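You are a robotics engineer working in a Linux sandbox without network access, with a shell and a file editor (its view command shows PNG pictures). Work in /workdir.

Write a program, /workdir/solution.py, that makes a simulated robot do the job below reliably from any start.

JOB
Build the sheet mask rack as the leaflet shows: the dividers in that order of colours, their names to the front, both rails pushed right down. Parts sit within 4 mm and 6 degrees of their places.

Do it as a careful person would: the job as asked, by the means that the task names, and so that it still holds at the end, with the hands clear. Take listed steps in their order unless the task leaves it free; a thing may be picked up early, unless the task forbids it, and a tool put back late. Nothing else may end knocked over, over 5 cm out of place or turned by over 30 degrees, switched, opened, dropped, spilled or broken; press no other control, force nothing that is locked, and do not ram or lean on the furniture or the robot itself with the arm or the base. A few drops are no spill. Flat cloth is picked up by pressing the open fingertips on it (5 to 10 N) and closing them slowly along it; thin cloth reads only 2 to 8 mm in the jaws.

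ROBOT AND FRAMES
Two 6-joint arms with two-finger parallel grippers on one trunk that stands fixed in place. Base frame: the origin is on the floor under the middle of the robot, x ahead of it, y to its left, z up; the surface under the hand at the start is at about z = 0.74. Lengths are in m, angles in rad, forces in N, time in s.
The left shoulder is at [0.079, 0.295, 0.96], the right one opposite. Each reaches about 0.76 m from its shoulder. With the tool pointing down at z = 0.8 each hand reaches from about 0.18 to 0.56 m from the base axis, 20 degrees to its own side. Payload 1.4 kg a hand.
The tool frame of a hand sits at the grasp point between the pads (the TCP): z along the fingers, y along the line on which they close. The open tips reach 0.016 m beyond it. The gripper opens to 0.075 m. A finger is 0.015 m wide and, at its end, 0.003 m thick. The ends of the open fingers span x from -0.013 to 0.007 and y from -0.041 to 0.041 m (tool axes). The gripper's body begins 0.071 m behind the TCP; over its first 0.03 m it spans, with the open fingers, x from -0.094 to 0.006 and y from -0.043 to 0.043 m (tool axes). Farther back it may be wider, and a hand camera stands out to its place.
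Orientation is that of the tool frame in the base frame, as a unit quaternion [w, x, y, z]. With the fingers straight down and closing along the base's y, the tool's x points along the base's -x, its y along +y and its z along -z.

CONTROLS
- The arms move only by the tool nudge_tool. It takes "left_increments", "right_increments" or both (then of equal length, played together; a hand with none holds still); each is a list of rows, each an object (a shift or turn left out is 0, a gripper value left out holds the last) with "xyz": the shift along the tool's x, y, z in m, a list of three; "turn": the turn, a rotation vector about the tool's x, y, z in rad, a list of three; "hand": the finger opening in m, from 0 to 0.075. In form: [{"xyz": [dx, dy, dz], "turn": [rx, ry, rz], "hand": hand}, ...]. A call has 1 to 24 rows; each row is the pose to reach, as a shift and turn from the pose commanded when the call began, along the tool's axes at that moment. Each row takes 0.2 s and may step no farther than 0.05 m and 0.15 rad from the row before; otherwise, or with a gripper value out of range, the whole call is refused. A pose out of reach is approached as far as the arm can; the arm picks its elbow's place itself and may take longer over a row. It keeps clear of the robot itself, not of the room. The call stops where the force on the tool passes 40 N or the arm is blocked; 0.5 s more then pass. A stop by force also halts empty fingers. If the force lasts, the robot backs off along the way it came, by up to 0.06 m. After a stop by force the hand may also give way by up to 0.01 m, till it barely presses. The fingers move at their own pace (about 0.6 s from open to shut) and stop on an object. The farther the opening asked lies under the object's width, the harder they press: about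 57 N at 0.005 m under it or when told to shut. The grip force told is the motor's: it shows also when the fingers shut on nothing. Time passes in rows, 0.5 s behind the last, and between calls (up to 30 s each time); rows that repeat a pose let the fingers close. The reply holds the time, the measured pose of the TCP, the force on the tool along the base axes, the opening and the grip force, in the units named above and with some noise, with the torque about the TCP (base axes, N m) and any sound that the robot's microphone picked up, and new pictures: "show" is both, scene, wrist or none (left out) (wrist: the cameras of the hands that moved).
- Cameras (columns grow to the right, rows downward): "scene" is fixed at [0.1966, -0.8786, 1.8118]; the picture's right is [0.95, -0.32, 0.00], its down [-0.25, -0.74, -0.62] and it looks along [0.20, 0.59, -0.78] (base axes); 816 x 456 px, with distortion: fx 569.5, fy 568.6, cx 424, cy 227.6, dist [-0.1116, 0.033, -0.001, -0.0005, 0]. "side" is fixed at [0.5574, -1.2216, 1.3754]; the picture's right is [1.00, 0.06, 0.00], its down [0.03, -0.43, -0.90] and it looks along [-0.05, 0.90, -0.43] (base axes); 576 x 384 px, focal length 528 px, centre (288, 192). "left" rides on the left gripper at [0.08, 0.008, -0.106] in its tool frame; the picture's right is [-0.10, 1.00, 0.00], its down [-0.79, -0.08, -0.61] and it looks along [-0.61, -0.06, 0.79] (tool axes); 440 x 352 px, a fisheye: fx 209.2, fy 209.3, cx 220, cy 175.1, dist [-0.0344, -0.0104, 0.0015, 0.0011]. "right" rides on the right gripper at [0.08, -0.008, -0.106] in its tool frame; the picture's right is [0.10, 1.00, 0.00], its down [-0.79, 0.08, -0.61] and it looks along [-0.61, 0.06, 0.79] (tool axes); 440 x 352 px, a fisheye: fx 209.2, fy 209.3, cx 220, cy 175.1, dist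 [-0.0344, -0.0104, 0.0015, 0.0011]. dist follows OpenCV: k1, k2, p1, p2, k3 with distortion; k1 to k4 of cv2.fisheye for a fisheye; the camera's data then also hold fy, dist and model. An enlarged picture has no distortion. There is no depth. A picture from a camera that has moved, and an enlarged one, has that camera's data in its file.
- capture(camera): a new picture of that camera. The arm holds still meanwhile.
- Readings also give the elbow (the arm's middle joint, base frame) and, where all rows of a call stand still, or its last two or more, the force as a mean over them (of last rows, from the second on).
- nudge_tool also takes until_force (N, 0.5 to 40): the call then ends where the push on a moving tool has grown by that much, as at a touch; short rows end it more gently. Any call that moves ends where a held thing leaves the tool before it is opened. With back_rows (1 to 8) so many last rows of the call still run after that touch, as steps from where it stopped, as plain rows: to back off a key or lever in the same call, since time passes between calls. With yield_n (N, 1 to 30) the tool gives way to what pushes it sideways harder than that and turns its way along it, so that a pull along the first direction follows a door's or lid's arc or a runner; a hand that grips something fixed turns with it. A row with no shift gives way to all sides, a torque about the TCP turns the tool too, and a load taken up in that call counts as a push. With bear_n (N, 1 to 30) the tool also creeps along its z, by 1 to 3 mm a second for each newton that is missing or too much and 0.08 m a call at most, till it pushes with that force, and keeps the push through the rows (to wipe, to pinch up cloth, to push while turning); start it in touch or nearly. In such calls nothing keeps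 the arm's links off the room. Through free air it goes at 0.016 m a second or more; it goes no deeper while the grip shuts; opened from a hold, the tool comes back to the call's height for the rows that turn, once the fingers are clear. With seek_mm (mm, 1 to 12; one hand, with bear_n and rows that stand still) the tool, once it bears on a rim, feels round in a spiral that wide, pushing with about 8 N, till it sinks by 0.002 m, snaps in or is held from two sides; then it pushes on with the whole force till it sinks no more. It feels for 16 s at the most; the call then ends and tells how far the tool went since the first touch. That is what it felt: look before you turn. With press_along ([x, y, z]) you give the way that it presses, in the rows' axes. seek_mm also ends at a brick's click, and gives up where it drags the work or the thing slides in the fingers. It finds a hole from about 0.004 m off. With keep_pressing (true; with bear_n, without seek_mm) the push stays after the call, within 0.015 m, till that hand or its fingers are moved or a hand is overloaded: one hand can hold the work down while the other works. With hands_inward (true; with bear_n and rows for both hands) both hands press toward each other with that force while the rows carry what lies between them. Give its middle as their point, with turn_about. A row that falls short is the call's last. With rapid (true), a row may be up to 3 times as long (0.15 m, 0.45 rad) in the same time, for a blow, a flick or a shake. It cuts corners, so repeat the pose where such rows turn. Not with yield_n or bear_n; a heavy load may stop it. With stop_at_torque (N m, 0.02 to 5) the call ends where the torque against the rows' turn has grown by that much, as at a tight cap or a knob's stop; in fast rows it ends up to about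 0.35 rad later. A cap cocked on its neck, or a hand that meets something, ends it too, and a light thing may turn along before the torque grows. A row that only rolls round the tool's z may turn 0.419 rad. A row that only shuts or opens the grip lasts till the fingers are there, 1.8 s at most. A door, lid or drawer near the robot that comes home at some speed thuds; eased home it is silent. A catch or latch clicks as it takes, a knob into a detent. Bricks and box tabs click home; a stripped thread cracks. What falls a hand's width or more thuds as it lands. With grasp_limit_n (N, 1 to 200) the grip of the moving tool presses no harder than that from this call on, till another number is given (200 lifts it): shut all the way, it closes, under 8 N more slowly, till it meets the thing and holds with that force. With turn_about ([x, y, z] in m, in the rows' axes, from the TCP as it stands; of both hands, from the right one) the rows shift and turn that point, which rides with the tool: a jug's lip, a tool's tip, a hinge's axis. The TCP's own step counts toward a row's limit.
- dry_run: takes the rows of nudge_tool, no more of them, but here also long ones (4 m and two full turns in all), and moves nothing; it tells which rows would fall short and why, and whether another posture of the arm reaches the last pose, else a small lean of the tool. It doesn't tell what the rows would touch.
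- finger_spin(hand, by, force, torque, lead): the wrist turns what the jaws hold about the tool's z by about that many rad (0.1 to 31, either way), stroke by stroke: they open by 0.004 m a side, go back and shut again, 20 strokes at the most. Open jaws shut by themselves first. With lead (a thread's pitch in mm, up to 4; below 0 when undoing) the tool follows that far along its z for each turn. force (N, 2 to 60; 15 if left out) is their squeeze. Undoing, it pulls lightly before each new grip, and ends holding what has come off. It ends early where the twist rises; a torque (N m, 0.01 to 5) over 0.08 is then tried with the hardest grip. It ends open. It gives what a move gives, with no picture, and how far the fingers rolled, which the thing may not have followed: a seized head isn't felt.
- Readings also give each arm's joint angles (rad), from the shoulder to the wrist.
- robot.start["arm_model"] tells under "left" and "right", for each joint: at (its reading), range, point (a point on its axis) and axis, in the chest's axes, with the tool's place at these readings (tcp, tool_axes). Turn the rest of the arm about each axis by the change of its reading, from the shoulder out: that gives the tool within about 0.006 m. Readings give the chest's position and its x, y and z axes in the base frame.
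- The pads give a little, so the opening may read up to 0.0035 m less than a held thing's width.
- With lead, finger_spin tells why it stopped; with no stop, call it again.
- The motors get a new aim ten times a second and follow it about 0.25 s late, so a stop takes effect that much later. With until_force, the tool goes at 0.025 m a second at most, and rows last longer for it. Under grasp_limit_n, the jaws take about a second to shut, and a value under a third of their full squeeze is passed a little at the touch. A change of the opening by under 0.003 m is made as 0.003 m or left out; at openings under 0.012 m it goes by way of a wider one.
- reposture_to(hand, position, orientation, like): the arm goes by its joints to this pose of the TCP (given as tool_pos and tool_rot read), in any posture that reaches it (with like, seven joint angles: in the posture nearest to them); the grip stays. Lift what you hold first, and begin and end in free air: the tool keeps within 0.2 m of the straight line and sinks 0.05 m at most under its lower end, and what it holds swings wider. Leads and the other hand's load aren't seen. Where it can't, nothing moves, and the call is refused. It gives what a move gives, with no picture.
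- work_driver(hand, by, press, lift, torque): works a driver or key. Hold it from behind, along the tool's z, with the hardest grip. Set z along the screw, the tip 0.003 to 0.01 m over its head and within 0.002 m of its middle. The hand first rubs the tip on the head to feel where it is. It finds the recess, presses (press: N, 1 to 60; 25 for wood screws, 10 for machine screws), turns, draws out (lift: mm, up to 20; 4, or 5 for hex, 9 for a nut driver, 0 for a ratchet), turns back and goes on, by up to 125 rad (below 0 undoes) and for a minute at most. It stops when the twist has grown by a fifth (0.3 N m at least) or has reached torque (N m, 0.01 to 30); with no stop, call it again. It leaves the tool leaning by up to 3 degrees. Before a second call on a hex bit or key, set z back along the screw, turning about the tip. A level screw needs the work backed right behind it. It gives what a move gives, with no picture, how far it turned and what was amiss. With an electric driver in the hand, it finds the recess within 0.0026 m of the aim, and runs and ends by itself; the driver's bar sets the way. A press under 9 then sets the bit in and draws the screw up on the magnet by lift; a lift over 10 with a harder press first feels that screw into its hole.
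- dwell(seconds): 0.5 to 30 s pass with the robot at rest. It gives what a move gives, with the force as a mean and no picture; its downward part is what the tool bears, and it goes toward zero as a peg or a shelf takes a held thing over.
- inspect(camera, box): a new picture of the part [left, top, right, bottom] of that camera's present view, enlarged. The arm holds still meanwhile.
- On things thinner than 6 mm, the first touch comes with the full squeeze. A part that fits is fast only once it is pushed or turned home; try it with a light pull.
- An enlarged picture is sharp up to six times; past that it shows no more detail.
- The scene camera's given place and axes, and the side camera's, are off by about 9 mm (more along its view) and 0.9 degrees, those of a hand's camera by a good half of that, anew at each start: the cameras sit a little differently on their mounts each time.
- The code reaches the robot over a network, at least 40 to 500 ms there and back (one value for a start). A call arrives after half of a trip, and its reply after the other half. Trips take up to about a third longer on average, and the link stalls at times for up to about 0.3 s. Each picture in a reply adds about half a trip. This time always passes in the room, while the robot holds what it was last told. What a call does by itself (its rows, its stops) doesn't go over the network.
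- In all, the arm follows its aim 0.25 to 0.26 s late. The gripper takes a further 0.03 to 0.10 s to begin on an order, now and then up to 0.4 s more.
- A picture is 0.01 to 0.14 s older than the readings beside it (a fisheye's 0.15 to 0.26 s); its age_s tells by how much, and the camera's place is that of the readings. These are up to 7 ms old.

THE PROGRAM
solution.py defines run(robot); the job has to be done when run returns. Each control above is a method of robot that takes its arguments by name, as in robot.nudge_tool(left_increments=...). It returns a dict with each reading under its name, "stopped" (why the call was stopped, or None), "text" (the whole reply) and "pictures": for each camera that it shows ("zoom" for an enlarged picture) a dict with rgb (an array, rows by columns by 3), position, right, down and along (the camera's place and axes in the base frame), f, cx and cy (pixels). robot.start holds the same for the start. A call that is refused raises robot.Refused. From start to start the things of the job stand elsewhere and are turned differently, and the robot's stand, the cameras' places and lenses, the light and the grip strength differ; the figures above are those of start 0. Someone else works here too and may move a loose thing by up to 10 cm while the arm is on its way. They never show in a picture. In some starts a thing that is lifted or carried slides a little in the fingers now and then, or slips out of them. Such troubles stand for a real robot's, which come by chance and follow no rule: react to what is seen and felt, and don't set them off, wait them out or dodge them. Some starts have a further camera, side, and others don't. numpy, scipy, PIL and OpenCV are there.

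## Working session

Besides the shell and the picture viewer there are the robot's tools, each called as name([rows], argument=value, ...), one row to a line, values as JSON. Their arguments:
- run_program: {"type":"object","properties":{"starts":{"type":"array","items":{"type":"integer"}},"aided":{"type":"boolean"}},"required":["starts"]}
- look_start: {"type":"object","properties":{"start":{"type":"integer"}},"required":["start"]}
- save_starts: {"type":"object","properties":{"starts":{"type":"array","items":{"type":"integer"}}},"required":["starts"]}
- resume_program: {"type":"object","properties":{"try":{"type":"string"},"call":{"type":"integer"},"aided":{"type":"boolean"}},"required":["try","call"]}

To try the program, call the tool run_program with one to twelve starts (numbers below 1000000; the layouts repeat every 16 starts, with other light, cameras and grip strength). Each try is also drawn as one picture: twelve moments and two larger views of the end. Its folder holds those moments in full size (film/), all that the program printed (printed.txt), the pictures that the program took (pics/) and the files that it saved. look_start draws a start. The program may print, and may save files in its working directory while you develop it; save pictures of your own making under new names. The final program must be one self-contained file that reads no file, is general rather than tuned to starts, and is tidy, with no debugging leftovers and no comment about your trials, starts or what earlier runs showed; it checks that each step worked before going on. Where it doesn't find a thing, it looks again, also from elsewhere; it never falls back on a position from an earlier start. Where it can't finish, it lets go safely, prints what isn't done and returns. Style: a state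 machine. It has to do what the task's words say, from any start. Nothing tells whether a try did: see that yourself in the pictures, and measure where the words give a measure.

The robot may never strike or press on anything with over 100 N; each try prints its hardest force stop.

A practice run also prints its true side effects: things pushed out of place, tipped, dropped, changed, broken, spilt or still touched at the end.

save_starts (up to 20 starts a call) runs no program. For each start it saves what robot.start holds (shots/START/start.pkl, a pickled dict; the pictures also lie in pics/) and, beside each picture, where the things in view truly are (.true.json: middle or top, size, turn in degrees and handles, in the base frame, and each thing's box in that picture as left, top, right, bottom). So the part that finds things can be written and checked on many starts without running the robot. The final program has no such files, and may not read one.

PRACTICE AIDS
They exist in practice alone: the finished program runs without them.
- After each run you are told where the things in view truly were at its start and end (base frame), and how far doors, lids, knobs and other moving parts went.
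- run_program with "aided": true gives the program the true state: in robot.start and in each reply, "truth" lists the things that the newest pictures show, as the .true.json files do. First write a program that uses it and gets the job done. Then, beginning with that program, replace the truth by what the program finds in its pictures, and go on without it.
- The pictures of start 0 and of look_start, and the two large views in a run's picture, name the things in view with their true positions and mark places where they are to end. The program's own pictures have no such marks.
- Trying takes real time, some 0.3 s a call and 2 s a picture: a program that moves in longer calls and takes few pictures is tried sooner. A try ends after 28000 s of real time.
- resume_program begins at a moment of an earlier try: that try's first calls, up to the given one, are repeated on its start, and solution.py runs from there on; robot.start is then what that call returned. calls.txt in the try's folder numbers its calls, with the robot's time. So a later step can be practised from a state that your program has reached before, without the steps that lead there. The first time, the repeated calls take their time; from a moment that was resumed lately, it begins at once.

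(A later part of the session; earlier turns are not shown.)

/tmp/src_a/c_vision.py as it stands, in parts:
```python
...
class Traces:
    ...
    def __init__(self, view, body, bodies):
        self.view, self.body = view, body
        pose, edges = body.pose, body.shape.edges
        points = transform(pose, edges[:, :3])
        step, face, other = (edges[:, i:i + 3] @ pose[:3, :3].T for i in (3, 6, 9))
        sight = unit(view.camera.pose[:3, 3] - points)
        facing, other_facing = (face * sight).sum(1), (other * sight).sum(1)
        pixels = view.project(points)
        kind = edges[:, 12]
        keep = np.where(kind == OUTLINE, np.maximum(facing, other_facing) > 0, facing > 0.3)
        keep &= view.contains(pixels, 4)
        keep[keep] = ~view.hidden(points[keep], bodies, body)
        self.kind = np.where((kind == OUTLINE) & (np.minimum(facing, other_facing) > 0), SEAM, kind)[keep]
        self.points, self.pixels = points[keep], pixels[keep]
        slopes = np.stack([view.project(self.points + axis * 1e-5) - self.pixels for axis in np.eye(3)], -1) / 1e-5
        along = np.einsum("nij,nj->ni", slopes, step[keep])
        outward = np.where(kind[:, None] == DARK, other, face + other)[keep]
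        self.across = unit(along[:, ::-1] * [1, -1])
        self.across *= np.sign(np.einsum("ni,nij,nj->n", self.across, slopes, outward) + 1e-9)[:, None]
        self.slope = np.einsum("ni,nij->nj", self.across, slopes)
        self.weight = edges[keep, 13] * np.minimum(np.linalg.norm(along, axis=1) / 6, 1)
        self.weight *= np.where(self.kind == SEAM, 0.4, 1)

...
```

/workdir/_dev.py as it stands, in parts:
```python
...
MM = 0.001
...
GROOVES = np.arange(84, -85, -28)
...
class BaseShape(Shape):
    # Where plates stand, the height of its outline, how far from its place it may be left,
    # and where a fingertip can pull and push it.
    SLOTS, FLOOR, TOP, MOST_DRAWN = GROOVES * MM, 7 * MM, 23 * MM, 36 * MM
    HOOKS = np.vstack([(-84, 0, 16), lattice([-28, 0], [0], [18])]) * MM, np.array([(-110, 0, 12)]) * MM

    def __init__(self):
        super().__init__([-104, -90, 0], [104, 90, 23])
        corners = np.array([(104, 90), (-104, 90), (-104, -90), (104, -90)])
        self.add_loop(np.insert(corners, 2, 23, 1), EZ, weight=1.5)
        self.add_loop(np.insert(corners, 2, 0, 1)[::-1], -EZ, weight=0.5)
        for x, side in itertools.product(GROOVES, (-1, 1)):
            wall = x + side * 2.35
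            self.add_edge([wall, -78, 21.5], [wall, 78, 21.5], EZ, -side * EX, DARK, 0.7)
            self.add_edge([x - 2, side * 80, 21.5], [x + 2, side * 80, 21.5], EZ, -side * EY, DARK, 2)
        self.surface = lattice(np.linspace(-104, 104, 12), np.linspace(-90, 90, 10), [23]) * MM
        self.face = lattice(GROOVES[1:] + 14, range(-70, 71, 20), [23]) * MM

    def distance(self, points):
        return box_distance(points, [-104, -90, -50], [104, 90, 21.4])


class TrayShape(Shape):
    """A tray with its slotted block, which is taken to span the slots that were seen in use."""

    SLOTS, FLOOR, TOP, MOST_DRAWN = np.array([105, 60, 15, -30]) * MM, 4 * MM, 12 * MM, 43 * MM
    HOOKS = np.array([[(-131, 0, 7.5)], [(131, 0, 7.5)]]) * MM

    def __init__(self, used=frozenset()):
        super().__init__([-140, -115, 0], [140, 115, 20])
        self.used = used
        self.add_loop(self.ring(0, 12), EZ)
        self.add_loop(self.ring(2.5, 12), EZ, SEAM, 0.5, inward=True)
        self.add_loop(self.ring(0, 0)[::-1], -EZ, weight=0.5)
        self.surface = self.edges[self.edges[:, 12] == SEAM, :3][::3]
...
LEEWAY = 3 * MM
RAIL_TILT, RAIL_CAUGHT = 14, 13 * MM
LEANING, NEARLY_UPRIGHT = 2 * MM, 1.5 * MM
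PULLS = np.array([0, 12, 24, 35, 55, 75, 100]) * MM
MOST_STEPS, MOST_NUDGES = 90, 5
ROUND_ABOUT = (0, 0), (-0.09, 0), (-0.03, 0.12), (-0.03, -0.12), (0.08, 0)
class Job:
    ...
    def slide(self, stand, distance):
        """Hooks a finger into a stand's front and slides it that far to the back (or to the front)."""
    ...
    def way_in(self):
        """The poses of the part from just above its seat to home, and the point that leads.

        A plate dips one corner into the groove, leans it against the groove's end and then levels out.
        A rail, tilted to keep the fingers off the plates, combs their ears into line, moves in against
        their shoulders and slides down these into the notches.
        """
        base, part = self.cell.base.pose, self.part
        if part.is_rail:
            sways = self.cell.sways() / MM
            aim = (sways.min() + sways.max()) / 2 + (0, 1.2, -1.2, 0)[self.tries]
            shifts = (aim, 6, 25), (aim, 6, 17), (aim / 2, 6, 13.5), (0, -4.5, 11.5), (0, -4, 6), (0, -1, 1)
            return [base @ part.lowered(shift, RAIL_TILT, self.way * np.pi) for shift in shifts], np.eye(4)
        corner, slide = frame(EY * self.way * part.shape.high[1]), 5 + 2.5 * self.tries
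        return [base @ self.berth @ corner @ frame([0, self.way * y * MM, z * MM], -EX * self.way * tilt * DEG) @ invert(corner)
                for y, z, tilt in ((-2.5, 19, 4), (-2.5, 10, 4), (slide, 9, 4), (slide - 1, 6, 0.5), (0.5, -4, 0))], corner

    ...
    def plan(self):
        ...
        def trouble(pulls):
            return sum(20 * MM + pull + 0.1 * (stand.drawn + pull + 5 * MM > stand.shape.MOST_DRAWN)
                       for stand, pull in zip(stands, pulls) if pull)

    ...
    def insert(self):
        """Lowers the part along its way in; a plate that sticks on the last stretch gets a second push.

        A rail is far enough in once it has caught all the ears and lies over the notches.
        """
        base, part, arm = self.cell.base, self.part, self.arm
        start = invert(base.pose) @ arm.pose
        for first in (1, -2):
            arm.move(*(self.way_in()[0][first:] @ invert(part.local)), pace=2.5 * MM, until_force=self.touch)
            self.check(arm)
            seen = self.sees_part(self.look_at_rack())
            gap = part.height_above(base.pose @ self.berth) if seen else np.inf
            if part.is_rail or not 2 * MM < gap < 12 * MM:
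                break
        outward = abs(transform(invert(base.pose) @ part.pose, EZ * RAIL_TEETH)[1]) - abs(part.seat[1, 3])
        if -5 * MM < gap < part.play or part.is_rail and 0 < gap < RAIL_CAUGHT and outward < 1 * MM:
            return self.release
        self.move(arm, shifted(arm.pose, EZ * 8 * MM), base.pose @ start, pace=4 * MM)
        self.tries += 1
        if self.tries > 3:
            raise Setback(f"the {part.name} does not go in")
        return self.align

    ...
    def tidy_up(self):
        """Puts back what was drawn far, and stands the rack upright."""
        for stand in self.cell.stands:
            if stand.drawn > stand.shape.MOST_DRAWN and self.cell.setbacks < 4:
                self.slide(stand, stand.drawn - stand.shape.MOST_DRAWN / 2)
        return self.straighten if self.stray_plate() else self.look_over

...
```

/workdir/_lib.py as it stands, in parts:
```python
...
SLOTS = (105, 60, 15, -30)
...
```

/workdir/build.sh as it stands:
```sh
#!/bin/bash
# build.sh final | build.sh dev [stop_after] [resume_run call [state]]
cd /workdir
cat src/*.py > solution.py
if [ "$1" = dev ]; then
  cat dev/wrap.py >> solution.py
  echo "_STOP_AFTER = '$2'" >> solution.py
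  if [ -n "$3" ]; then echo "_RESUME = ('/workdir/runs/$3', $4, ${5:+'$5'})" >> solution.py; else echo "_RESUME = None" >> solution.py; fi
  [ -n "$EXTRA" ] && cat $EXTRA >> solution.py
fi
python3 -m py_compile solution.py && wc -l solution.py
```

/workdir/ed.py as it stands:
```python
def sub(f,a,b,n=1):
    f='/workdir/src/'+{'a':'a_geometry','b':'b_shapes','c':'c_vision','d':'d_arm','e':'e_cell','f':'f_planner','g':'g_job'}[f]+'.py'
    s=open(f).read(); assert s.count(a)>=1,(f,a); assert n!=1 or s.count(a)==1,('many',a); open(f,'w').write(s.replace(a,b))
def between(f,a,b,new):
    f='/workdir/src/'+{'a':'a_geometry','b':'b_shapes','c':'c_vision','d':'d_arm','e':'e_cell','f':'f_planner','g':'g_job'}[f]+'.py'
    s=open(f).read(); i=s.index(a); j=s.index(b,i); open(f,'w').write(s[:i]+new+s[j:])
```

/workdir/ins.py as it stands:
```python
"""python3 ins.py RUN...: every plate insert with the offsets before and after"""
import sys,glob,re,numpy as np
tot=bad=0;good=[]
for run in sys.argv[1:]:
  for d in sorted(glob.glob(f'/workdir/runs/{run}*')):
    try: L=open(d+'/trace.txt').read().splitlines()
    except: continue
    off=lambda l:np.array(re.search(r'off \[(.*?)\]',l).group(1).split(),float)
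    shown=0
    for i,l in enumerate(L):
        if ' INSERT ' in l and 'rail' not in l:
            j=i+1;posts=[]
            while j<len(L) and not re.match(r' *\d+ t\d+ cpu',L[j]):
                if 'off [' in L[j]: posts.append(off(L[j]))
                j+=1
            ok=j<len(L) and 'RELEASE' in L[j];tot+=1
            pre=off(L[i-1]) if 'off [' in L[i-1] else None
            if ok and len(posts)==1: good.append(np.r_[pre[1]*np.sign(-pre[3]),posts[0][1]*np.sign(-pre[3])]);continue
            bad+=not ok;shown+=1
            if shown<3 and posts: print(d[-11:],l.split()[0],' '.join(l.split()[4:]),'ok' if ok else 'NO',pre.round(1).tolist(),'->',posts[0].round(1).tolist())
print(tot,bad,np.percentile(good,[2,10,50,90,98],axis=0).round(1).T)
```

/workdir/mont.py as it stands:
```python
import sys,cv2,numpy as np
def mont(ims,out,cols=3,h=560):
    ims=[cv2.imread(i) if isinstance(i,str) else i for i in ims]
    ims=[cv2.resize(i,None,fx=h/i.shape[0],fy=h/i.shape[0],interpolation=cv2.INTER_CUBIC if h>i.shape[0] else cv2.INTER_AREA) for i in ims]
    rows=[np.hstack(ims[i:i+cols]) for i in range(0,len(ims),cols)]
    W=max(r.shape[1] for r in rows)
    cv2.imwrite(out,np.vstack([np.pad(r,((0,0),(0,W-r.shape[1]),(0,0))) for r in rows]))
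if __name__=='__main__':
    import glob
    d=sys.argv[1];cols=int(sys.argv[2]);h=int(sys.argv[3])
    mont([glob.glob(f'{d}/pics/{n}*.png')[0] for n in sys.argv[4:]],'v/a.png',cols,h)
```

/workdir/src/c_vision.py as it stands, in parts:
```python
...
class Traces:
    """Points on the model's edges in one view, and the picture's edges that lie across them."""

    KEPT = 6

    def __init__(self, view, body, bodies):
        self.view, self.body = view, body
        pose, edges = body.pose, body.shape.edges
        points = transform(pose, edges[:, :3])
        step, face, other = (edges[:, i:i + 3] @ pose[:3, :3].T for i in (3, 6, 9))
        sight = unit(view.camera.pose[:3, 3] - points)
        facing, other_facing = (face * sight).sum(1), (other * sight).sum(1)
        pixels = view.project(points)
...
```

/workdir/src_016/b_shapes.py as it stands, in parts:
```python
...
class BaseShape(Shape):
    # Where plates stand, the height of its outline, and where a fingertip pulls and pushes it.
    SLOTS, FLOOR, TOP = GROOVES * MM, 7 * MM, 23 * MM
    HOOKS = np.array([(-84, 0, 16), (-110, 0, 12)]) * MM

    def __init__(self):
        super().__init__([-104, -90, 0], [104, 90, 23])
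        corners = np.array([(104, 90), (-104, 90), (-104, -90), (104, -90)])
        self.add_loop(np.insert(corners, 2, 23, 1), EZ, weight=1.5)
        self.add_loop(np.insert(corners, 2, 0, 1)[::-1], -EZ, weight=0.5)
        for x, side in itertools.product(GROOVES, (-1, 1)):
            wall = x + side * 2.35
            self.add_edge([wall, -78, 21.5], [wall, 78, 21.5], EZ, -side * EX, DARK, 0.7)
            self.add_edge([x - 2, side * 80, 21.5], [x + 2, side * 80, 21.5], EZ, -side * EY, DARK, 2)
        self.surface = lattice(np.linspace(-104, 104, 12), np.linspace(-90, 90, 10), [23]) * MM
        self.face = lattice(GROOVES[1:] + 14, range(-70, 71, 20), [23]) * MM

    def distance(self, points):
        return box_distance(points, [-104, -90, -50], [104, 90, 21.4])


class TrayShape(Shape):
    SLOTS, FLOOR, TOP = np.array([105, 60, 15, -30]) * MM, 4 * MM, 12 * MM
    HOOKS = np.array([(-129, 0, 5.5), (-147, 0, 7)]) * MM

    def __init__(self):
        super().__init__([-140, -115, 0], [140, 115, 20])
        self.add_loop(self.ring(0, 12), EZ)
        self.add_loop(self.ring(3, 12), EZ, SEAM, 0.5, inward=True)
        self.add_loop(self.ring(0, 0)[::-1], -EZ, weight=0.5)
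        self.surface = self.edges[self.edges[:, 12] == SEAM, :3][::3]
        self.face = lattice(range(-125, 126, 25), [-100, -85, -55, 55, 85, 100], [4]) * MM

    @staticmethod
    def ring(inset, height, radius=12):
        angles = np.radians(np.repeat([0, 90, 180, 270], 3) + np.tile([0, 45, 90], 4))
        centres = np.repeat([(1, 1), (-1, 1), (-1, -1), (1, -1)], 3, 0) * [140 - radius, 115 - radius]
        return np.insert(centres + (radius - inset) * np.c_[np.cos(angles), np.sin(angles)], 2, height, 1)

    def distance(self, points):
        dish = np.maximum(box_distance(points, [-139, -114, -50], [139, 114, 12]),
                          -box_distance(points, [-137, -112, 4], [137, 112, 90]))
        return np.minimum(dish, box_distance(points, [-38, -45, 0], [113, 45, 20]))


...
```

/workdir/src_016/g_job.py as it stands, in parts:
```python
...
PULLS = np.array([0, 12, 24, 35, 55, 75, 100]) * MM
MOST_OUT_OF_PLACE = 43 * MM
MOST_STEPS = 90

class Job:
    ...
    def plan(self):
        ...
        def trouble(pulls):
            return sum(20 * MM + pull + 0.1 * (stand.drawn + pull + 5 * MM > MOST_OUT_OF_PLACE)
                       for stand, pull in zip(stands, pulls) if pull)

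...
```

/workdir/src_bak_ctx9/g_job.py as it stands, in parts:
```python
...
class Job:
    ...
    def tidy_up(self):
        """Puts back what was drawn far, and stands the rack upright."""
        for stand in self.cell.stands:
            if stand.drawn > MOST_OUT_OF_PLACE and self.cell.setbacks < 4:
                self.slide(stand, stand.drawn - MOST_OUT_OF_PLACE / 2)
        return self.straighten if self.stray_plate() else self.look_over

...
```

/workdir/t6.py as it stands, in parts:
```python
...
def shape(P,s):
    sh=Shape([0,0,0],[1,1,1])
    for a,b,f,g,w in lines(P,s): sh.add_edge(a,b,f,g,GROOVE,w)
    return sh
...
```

```bash
cd /workdir && cp src_bak_ctx10/c_vision.py src/ && python3 - <<'EOF'
from ed import *
sub('c','''np.maximum(facing, other_facing) > 0, facing > 0.3)''','''np.maximum(facing, other_facing) > self.GRAZING, facing > 0.3)''')
sub('c','''    KEPT = 6
''','''    # How many picture edges are kept for each point, and the slant under which a face is too thin to tell.
    KEPT, GRAZING = 6, 0.1
''')
sub('b','''    SLOTS, FLOOR, TOP, MOST_DRAWN = GROOVES * MM, 7 * MM, 23 * MM, 36 * MM
''','''    SLOTS, FLOOR, TOP = GROOVES * MM, 7 * MM, 23 * MM
''')
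sub('b','''    # Where plates stand, the height of its outline, how far from its place it may be left,
    # and where a fingertip can pull and push it.
''','''    # Where plates stand, the height of its outline, and where a fingertip can pull and push it.
''')
sub('b','''    SLOTS, FLOOR, TOP, MOST_DRAWN = np.array([105, 60, 15, -30]) * MM, 4 * MM, 12 * MM, 43 * MM
''','''    SLOTS, FLOOR, TOP = np.array([105, 60, 15, -30]) * MM, 4 * MM, 12 * MM
''')
sub('g','MOST_STEPS, MOST_NUDGES','MOST_OUT_OF_PLACE = 43 * MM\nMOST_STEPS, MOST_NUDGES')
sub('g','pull + 5 * MM > stand.shape.MOST_DRAWN)','pull + 5 * MM > MOST_OUT_OF_PLACE)')
sub('g','''stand.drawn > stand.shape.MOST_DRAWN and self.cell.setbacks < 4:
                self.slide(stand, stand.drawn - stand.shape.MOST_DRAWN / 2)''','''stand.drawn > MOST_OUT_OF_PLACE and self.cell.setbacks < 4:
                self.slide(stand, stand.drawn - MOST_OUT_OF_PLACE / 2)''')
sub('g','((-2.5, 19, 4), (-2.5, 10, 4), (slide','((-3, 19, 4), (-3, 10, 4), (slide')
sub('g','''RAIL_TILT, RAIL_CAUGHT = 14, 13 * MM
''','''RAIL_TILT = 14
PLATE_CAUGHT, RAIL_CAUGHT = 8 * MM, 13 * MM
''')
sub('g','''        if -5 * MM < gap < part.play or part.is_rail and 0 < gap < RAIL_CAUGHT and outward < 1 * MM:
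''','''        caught = gap < part.play or gap < RAIL_CAUGHT and outward < 1 * MM if part.is_rail else gap < PLATE_CAUGHT
        if caught and gap > -5 * MM:
''')
sub('g','''        A rail is far enough in once it has caught all the ears and lies over the notches.
''','''        A plate is far enough in once the groove holds both its ends; a rail, once it has caught all
        the ears and lies over the notches.
''')
EOF
export OMP_NUM_THREADS=1 OPENBLAS_NUM_THREADS=1; (python3 regress.py 029_start93 > /tmp/r1.txt & sleep 2; python3 regress.py 029_start84 > /tmp/r2.txt; wait); cat /tmp/r1.txt /tmp/r2.txt | cut -c1-150
```

```text
260 look FAIL honey div  load 0/0 s0.45 [r 254 0.18] [l 510 0.42] err [-0.   2.3  0.7]
100 looks 1.5s each; mean share 0.925; 57 median [ 0.8 -0.1 -0.6] p90 [1.5 0.7 1.3]
560 look ok right rai  [r 561 0.94] err [-3.8  0.5 -1. ]
123 looks 1.2s each; mean share 0.932; 64 median [ 0.4  0.1 -0.4] p90 [1.3 0.8 1.2]
```

```bash
cd /workdir && python3 - <<'EOF'
import cv2
a=cv2.imread('/workdir/runs/030_start92/film.png');print(a.shape)
h=a.shape[0];cv2.imwrite('/workdir/v/b.png',a[int(h*.6):])
EOF
```

```text
(1000, 1280, 3)
```

View /workdir/v/b.png

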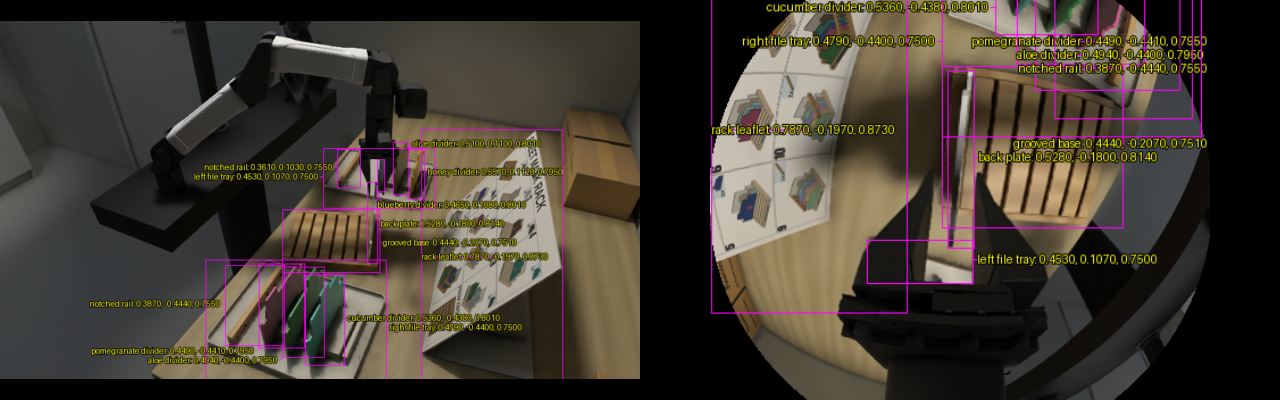

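```bash
cd /workdir && grep -n -B8 -A14 "260 look FAIL" runs/029_start93/trace.txt | cut -c1-190; python3 rp.py 029_start93 260;  python3 - <<'EOF'
import cv2
a=cv2.imread('/workdir/v/a.png');cv2.imwrite('/workdir/v/a.png',cv2.resize(a,None,fx=.75,fy=.75,interpolation=cv2.INTER_AREA))
EOF
```

```text
107-241 t449 cpu122 PLAN honey divider right 
108-241 t449 cpu123 PICK honey divider left y+0 z66 h+1 l+15
109-      244 look ok Ltray 1.8/0.0 Lhand 1.2/1.0 [l 405 0.93]
110-      246 look ok Ltray 0.5/0.1 Lhand 0.3/0.1 [l 408 0.88]
111-      248 look ok Ltray 0.9/0.3 Lhand 0.3/0.1 [l 363 0.85]
112-253 t475 cpu125 CARRY honey divider left y-1 z68 h+1 l+15
113-253 t475 cpu125 APPROACH honey divider left y-1 z68 h+1 l+15
114-258 t498 cpu130 ALIGN honey divider left y-1 z68 h+1 l+15
115:      260 look FAIL load 0.0/0.0 [r 287 0.18] (122 0.26) [l 512 0.42] (83 0.85) off [-26.42   0.22  76.69   0.17   0.06  -0.33]
116-      262 look ok base 1.0/0.4 Rhand 3.4/1.1 Lhand 0.2/0.9 load 1.6/0.5 [r 258 0.95] (124 0.98) [l 529 0.94] (82 0.91) off [-24.8   -1.53  75.81   0.41  -0.83   0.09]
117-      266 look ok base 0.8/0.3 Rhand 1.5/0.4 Lhand 0.7/0.6 load 1.2/0.3 [r 274 0.94] (134 0.97) [l 514 0.88] (80 0.91) off [-1.33 -2.72 20.16 -2.67  0.52 -0.17]
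118-      269 look ok base 0.4/0.1 Rhand 0.8/0.1 Lhand 0.6/0.2 load 0.8/0.4 [r 289 0.96] (134 0.97) [l 528 0.88] (80 0.93) off [-1.89 -2.47 22.92 -3.32  0.48 -0.39]
119-      273 look ok base 1.1/0.0 Rhand 2.0/0.2 Lhand 0.7/0.2 load 0.9/0.5 [r 279 0.96] (134 0.96) [l 514 0.90] (81 0.89) off [ 1.98 -2.18 23.5  -2.72 -0.33  0.27]
120-      277 look ok base 0.3/0.0 Rhand 2.1/0.4 Lhand 0.3/0.1 load 1.7/0.8 [r 273 0.94] (135 0.97) [l 507 0.89] (81 0.93) off [ 1.23 -2.69 22.02 -2.67 -0.4   0.36]
121-277 t527 cpu149 INSERT honey divider left y+0 z71 h+1 l+15
122-      280 look ok base 1.2/0.1 Rhand 0.9/0.2 Lhand 1.1/0.3 load 1.1/0.7 [r 203 0.94] (82 0.94) [l 461 0.89] (50 0.91) off [ 0.11 -0.11  0.45 -0.85  0.96 -0.3 ]
123-280 t534 cpu151 RELEASE honey divider left y+0 z71 h+1 l+15
124-283 t542 cpu151 VERIFY honey divider left 
125-      286 look ok base 1.2/0.1 Rhand 1.1/0.2 Lhand 2.0/0.5 [r 449 0.96] [l 716 0.90] off [-0.12  0.41  0.01 -0.    3.74 -0.11]
126-286 t544 cpu153 NEXT_PART honey divider left 
127-286 t544 cpu153 PLAN aloe divider left 
128-286 t544 cpu154 PICK aloe divider right y+30 z66 h-1 l-30
129-      291 look ok Rtray 3.3/0.1 Rhand 1.9/0.5 [r 429 0.94]
260 cell.look False
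```

View /workdir/v/a.png

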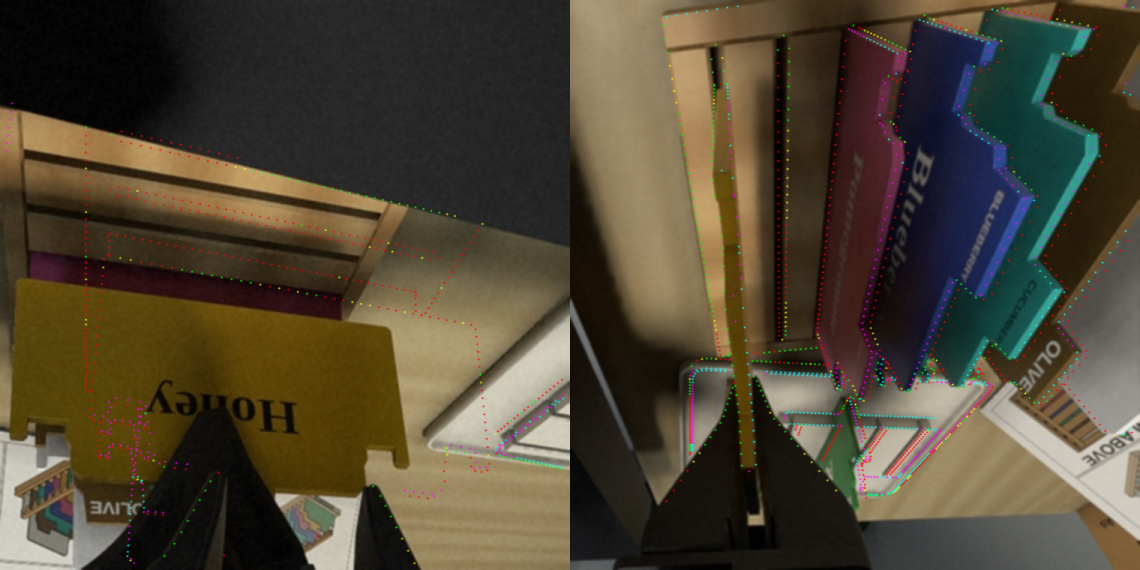

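```bash
cd /workdir
./build.sh dev olive 029_start92 75
```

```text
2400 solution.py
```

resume_program(try="029_start92", call=75, aided=true)

```text
start 92: the program ran to its end; ended at 288 s after 107 calls; force stops 0; side effects: none; picture: runs/031_start92/film.png
truly, at the start (base frame, m): grooved base middle [0.483, -0.173, 0.751], turned -82.0 degrees; back plate middle [0.587, -0.437, 0.811], turned -88.0 degrees; olive divider middle [0.51, 0.11, 0.801], turned -87.0 degrees; cucumber divider middle [0.536, -0.438, 0.801], turned -88.0 degrees; blueberry divider middle [0.465, 0.108, 0.801], turned -87.0 degrees; pomegranate divider middle [0.449, -0.441, 0.795], turned -88.0 degrees; honey divider middle [0.557, 0.112, 0.795], turned -87.0 degrees; aloe divider middle [0.494, -0.44, 0.795], turned -88.0 degrees; notched rail middle [0.361, 0.103, 0.755], turned 3.0 degrees; notched rail middle [0.387, -0.444, 0.755], turned 2.0 degrees; left file tray middle [0.453, 0.107, 0.75], turned -87.0 degrees; right file tray middle [0.479, -0.44, 0.75], turned -88.0 degrees
truly, at the end (base frame, m): grooved base middle [0.455, -0.178, 0.751], turned -81.0 degrees; back plate middle [0.542, -0.164, 0.814], turned -81.0 degrees; olive divider middle [0.513, -0.169, 0.804], turned -81.0 degrees; cucumber divider middle [0.536, -0.438, 0.801], turned -88.0 degrees; blueberry divider middle [0.465, 0.108, 0.801], turned -87.0 degrees; pomegranate divider middle [0.449, -0.441, 0.795], turned -88.0 degrees; honey divider middle [0.557, 0.112, 0.795], turned -87.0 degrees; aloe divider middle [0.494, -0.44, 0.795], turned -88.0 degrees; notched rail middle [0.361, 0.103, 0.755], turned 3.0 degrees; notched rail middle [0.387, -0.444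, 0.755], turned 2.0 degrees; right file tray middle [0.479, -0.44, 0.75], turned -88.0 degrees; rack leaflet middle [0.787, -0.197, 0.873], turned -84.0 degrees; left file tray middle [0.453, 0.107, 0.75], turned -87.0 degrees
```

```bash
cd /workdir && cat runs/031_start92/trace.txt | sed 's/base [0-9./]* Rhand.*\(\[l\)/\1/' | grep -v "Ltray\|look_at_load" | cut -c1-150 | head -48;  python3 chk.py 031 2.5; ls exp; cat dry_extra.py
```

```text
 75 t115 cpu1 ALIGN back plate right y+14 z95 h-1 l-45
      77 look ok [l 308 0.93] (70 0.94) [r 343 0.99] (36 0.93) off [-189.41   -0.04   78.7     0.27   -0.77    1.11]
      81 look ok [l 173 0.87] (91 0.94) [r 386 0.99] (36 0.91) off [-167.06   -2.72   24.77   -4.72   -0.31    0.11]
      85 look ok [l 174 0.87] (89 0.95) [r 393 0.97] (36 0.92) off [-168.13   -3.51   24.36   -4.04   -0.05    0.05]
 85 t124 cpu3 INSERT back plate right y+13 z94 h-1 l-45
      88 look ok [l 134 0.80] (57 0.92) [r 454 0.97] (36 0.91) off [-168.89    1.08    0.77   -0.23    0.02    0.36]
 88 t130 cpu4 RELEASE back plate right y+12 z94 h-1 l-45
 90 t134 cpu4 VERIFY back plate right 
      93 look ok [l 399 0.90] [r 572 0.90] off [-167.84    0.05    0.      0.     -0.22    0.09]
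 93 t136 cpu5 NEXT_PART back plate right 
 93 t136 cpu5 PLAN back plate right 
 93 t136 cpu5 PICK back plate right y+0 z106 h+1 l-30
      97 look ok base 2.4/0.1 Rhand 4.3/0.8 [r 607 0.95] off [-167.84   -0.26    0.      0.     -0.07   -0.02]
      99 look ok base 1.5/0.1 Rhand 0.8/0.2 [r 580 0.93] off [-167.64   -0.1     0.     -0.     -0.01    0.  ]
      101 look ok base 0.9/0.1 Rhand 0.4/0.1 [r 520 0.94] off [-168.09    0.17   -0.     -0.      0.05   -0.14]
105 t162 cpu8 CARRY back plate right y+2 z106 h+1 l-31
105 t162 cpu8 APPROACH back plate right y+2 z106 h+1 l-31
107 t171 cpu9 ALIGN back plate right y+2 z106 h+1 l-31
      109 look ok [l 382 0.99] (76 0.93) [r 378 0.99] (26 0.92) off [-18.49  -1.36  75.03  -0.73   0.74   0.9 ]
      113 look ok [l 372 0.98] (84 0.96) [r 446 0.98] (27 0.93) off [-1.05  5.88 23.72  4.21  0.19  0.09]
      117 look ok [l 373 0.96] (84 0.96) [r 455 0.98] (26 0.92) off [ 1.66  3.31 25.59  4.02 -0.27  0.05]
      121 look ok [l 375 0.97] (84 0.95) [r 455 0.99] (26 0.92) off [ 1.65  2.33 26.63  3.84 -0.22  0.04]
      125 look ok [l 372 0.96] (84 0.95) [r 455 0.99] (26 0.91) off [ 1.18  2.15 26.14  3.9  -0.26  0.02]
      128 look ok [l 373 0.97] (85 0.96) [r 449 0.98] (27 0.93) off [-1.12  2.59 24.22  4.22  0.24 -0.05]
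130 t195 cpu15 INSERT back plate right y+2 z106 h+1 l-31
      133 look ok [l 372 0.98] (58 0.93) [r 519 0.97] (26 0.92) off [-0.16 -0.39  0.77  0.69 -0.48 -0.24]
133 t200 cpu15 RELEASE back plate right y+1 z106 h+1 l-31
137 t207 cpu15 VERIFY back plate right 
      140 look ok [l 448 0.98] [r 630 0.96] off [-0.58 -0.09  0.04  0.    4.06  0.02]
140 t208 cpu16 NEXT_PART back plate right 
140 t208 cpu16 PLAN olive divider right 
140 t208 cpu17 PICK olive divider left y+30 z56 h-1 l-45
153 t235 cpu20 CARRY olive divider left y+30 z56 h-1 l-45
153 t235 cpu20 HAND_OVER olive divider left y+30 z56 h-1 l-45
165 t259 cpu22 CARRY olive divider right y-45 z46 h+1 l-30
165 t259 cpu22 APPROACH olive divider right y-45 z46 h+1 l-30
167 t269 cpu24 ALIGN olive divider right y-45 z46 h+1 l-30
      169 look ok [l 338 0.97] (83 0.94) [r 505 0.98] (34 0.93) off [-24.37  -1.13  77.78  -0.61  -0.06   0.4 ]
      173 look ok [l 385 0.97] (93 0.94) [r 563 0.91] (35 0.94) off [ 0.19  3.15 24.07  4.13 -0.05  0.02]
173 t275 cpu27 INSERT olive divider right y-45 z46 h+1 l-30
      176 look ok [l 393 0.98] (70 0.90) [r 519 0.91] (35 0.92) off [-0.05 -0.77  0.46  0.77 -0.63 -0.04]
176 t280 cpu28 RELEASE olive divider right y-45 z47 h+1 l-30
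179 t287 cpu28 VERIFY olive divider right 
      182 look ok [l 481 0.97] [r 645 0.90] off [-0.45  0.54  0.01  0.    1.1   0.3 ]
101 back plate held [-2.4 -1.3 13. ]
20 median [ 0.  -0.2 -0.4] p90 [1.6 1.2 1.6]
e1.py
e2.py
e3.py
e4.py
e5.py
e6.py
lib0.py
x1.py
x2.py
x3.py
def _mk(job):
    inner=job.straighten
    def straighten():
        r=inner();job.cell.dn=getattr(job.cell,'dn',0)+1;return r
    job.straighten=straighten
_mk(job)
```

```bash
cd /workdir && ls && wc -l src/* && cat build.sh
```

```text
__pycache__
_dev.py
_lib.py
basemove.py
both.sh
build.sh
chain.py
chk.py
col.py
dev
dry.py
dry_extra.py
dryfall.py
drysum.sh
dv.py
ed.py
exp
fin.py
forces.py
ik2.py
ins.py
kin.py
mont.py
mounts.pkl
pics
pj.py
reach.py
reach2.py
redo.py
regress.py
rp.py
runs
shots
slips.py
solution.py
src
src_016
src_bak_ctx10
src_bak_ctx9
start0
summ.sh
t1.py
t10.py
t11.py
t12.py
t13.py
t14.py
t15.py
t2.py
t20.py
t21.py
t22.py
t23.py
t24.py
t25.py
t26.py
t27.py
t28.py
t29.py
t3.py
t30.py
t31.py
t32.py
t33.py
t34.py
t35.py
t36.py
t37.py
t38.py
t39.py
t4.py
t40.py
t41.py
t42.py
t43.py
t44.py
t45.py
t46.py
t47.py
t5.py
t6.py
t7.pkl
t7.py
t8.py
t9.py
tr.py
ut.py
v
vz.py
    85 src/a_geometry.py
   304 src/b_shapes.py
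   254 src/c_vision.py
   237 src/d_arm.py
   397 src/e_cell.py
   315 src/f_planner.py
   608 src/g_job.py
  2200 total
#!/bin/bash
# build.sh final | build.sh dev [stop_after] [resume_run call [state]]
cd /workdir
cat src/*.py > solution.py
if [ "$1" = dev ]; then
  cat dev/wrap.py >> solution.py
  echo "_STOP_AFTER = '$2'" >> solution.py
  if [ -n "$3" ]; then echo "_RESUME = ('/workdir/runs/$3', $4, ${5:+'$5'})" >> solution.py; else echo "_RESUME = None" >> solution.py; fi
  [ -n "$EXTRA" ] && cat $EXTRA >> solution.py
fi
python3 -m py_compile solution.py && wc -l solution.py
```

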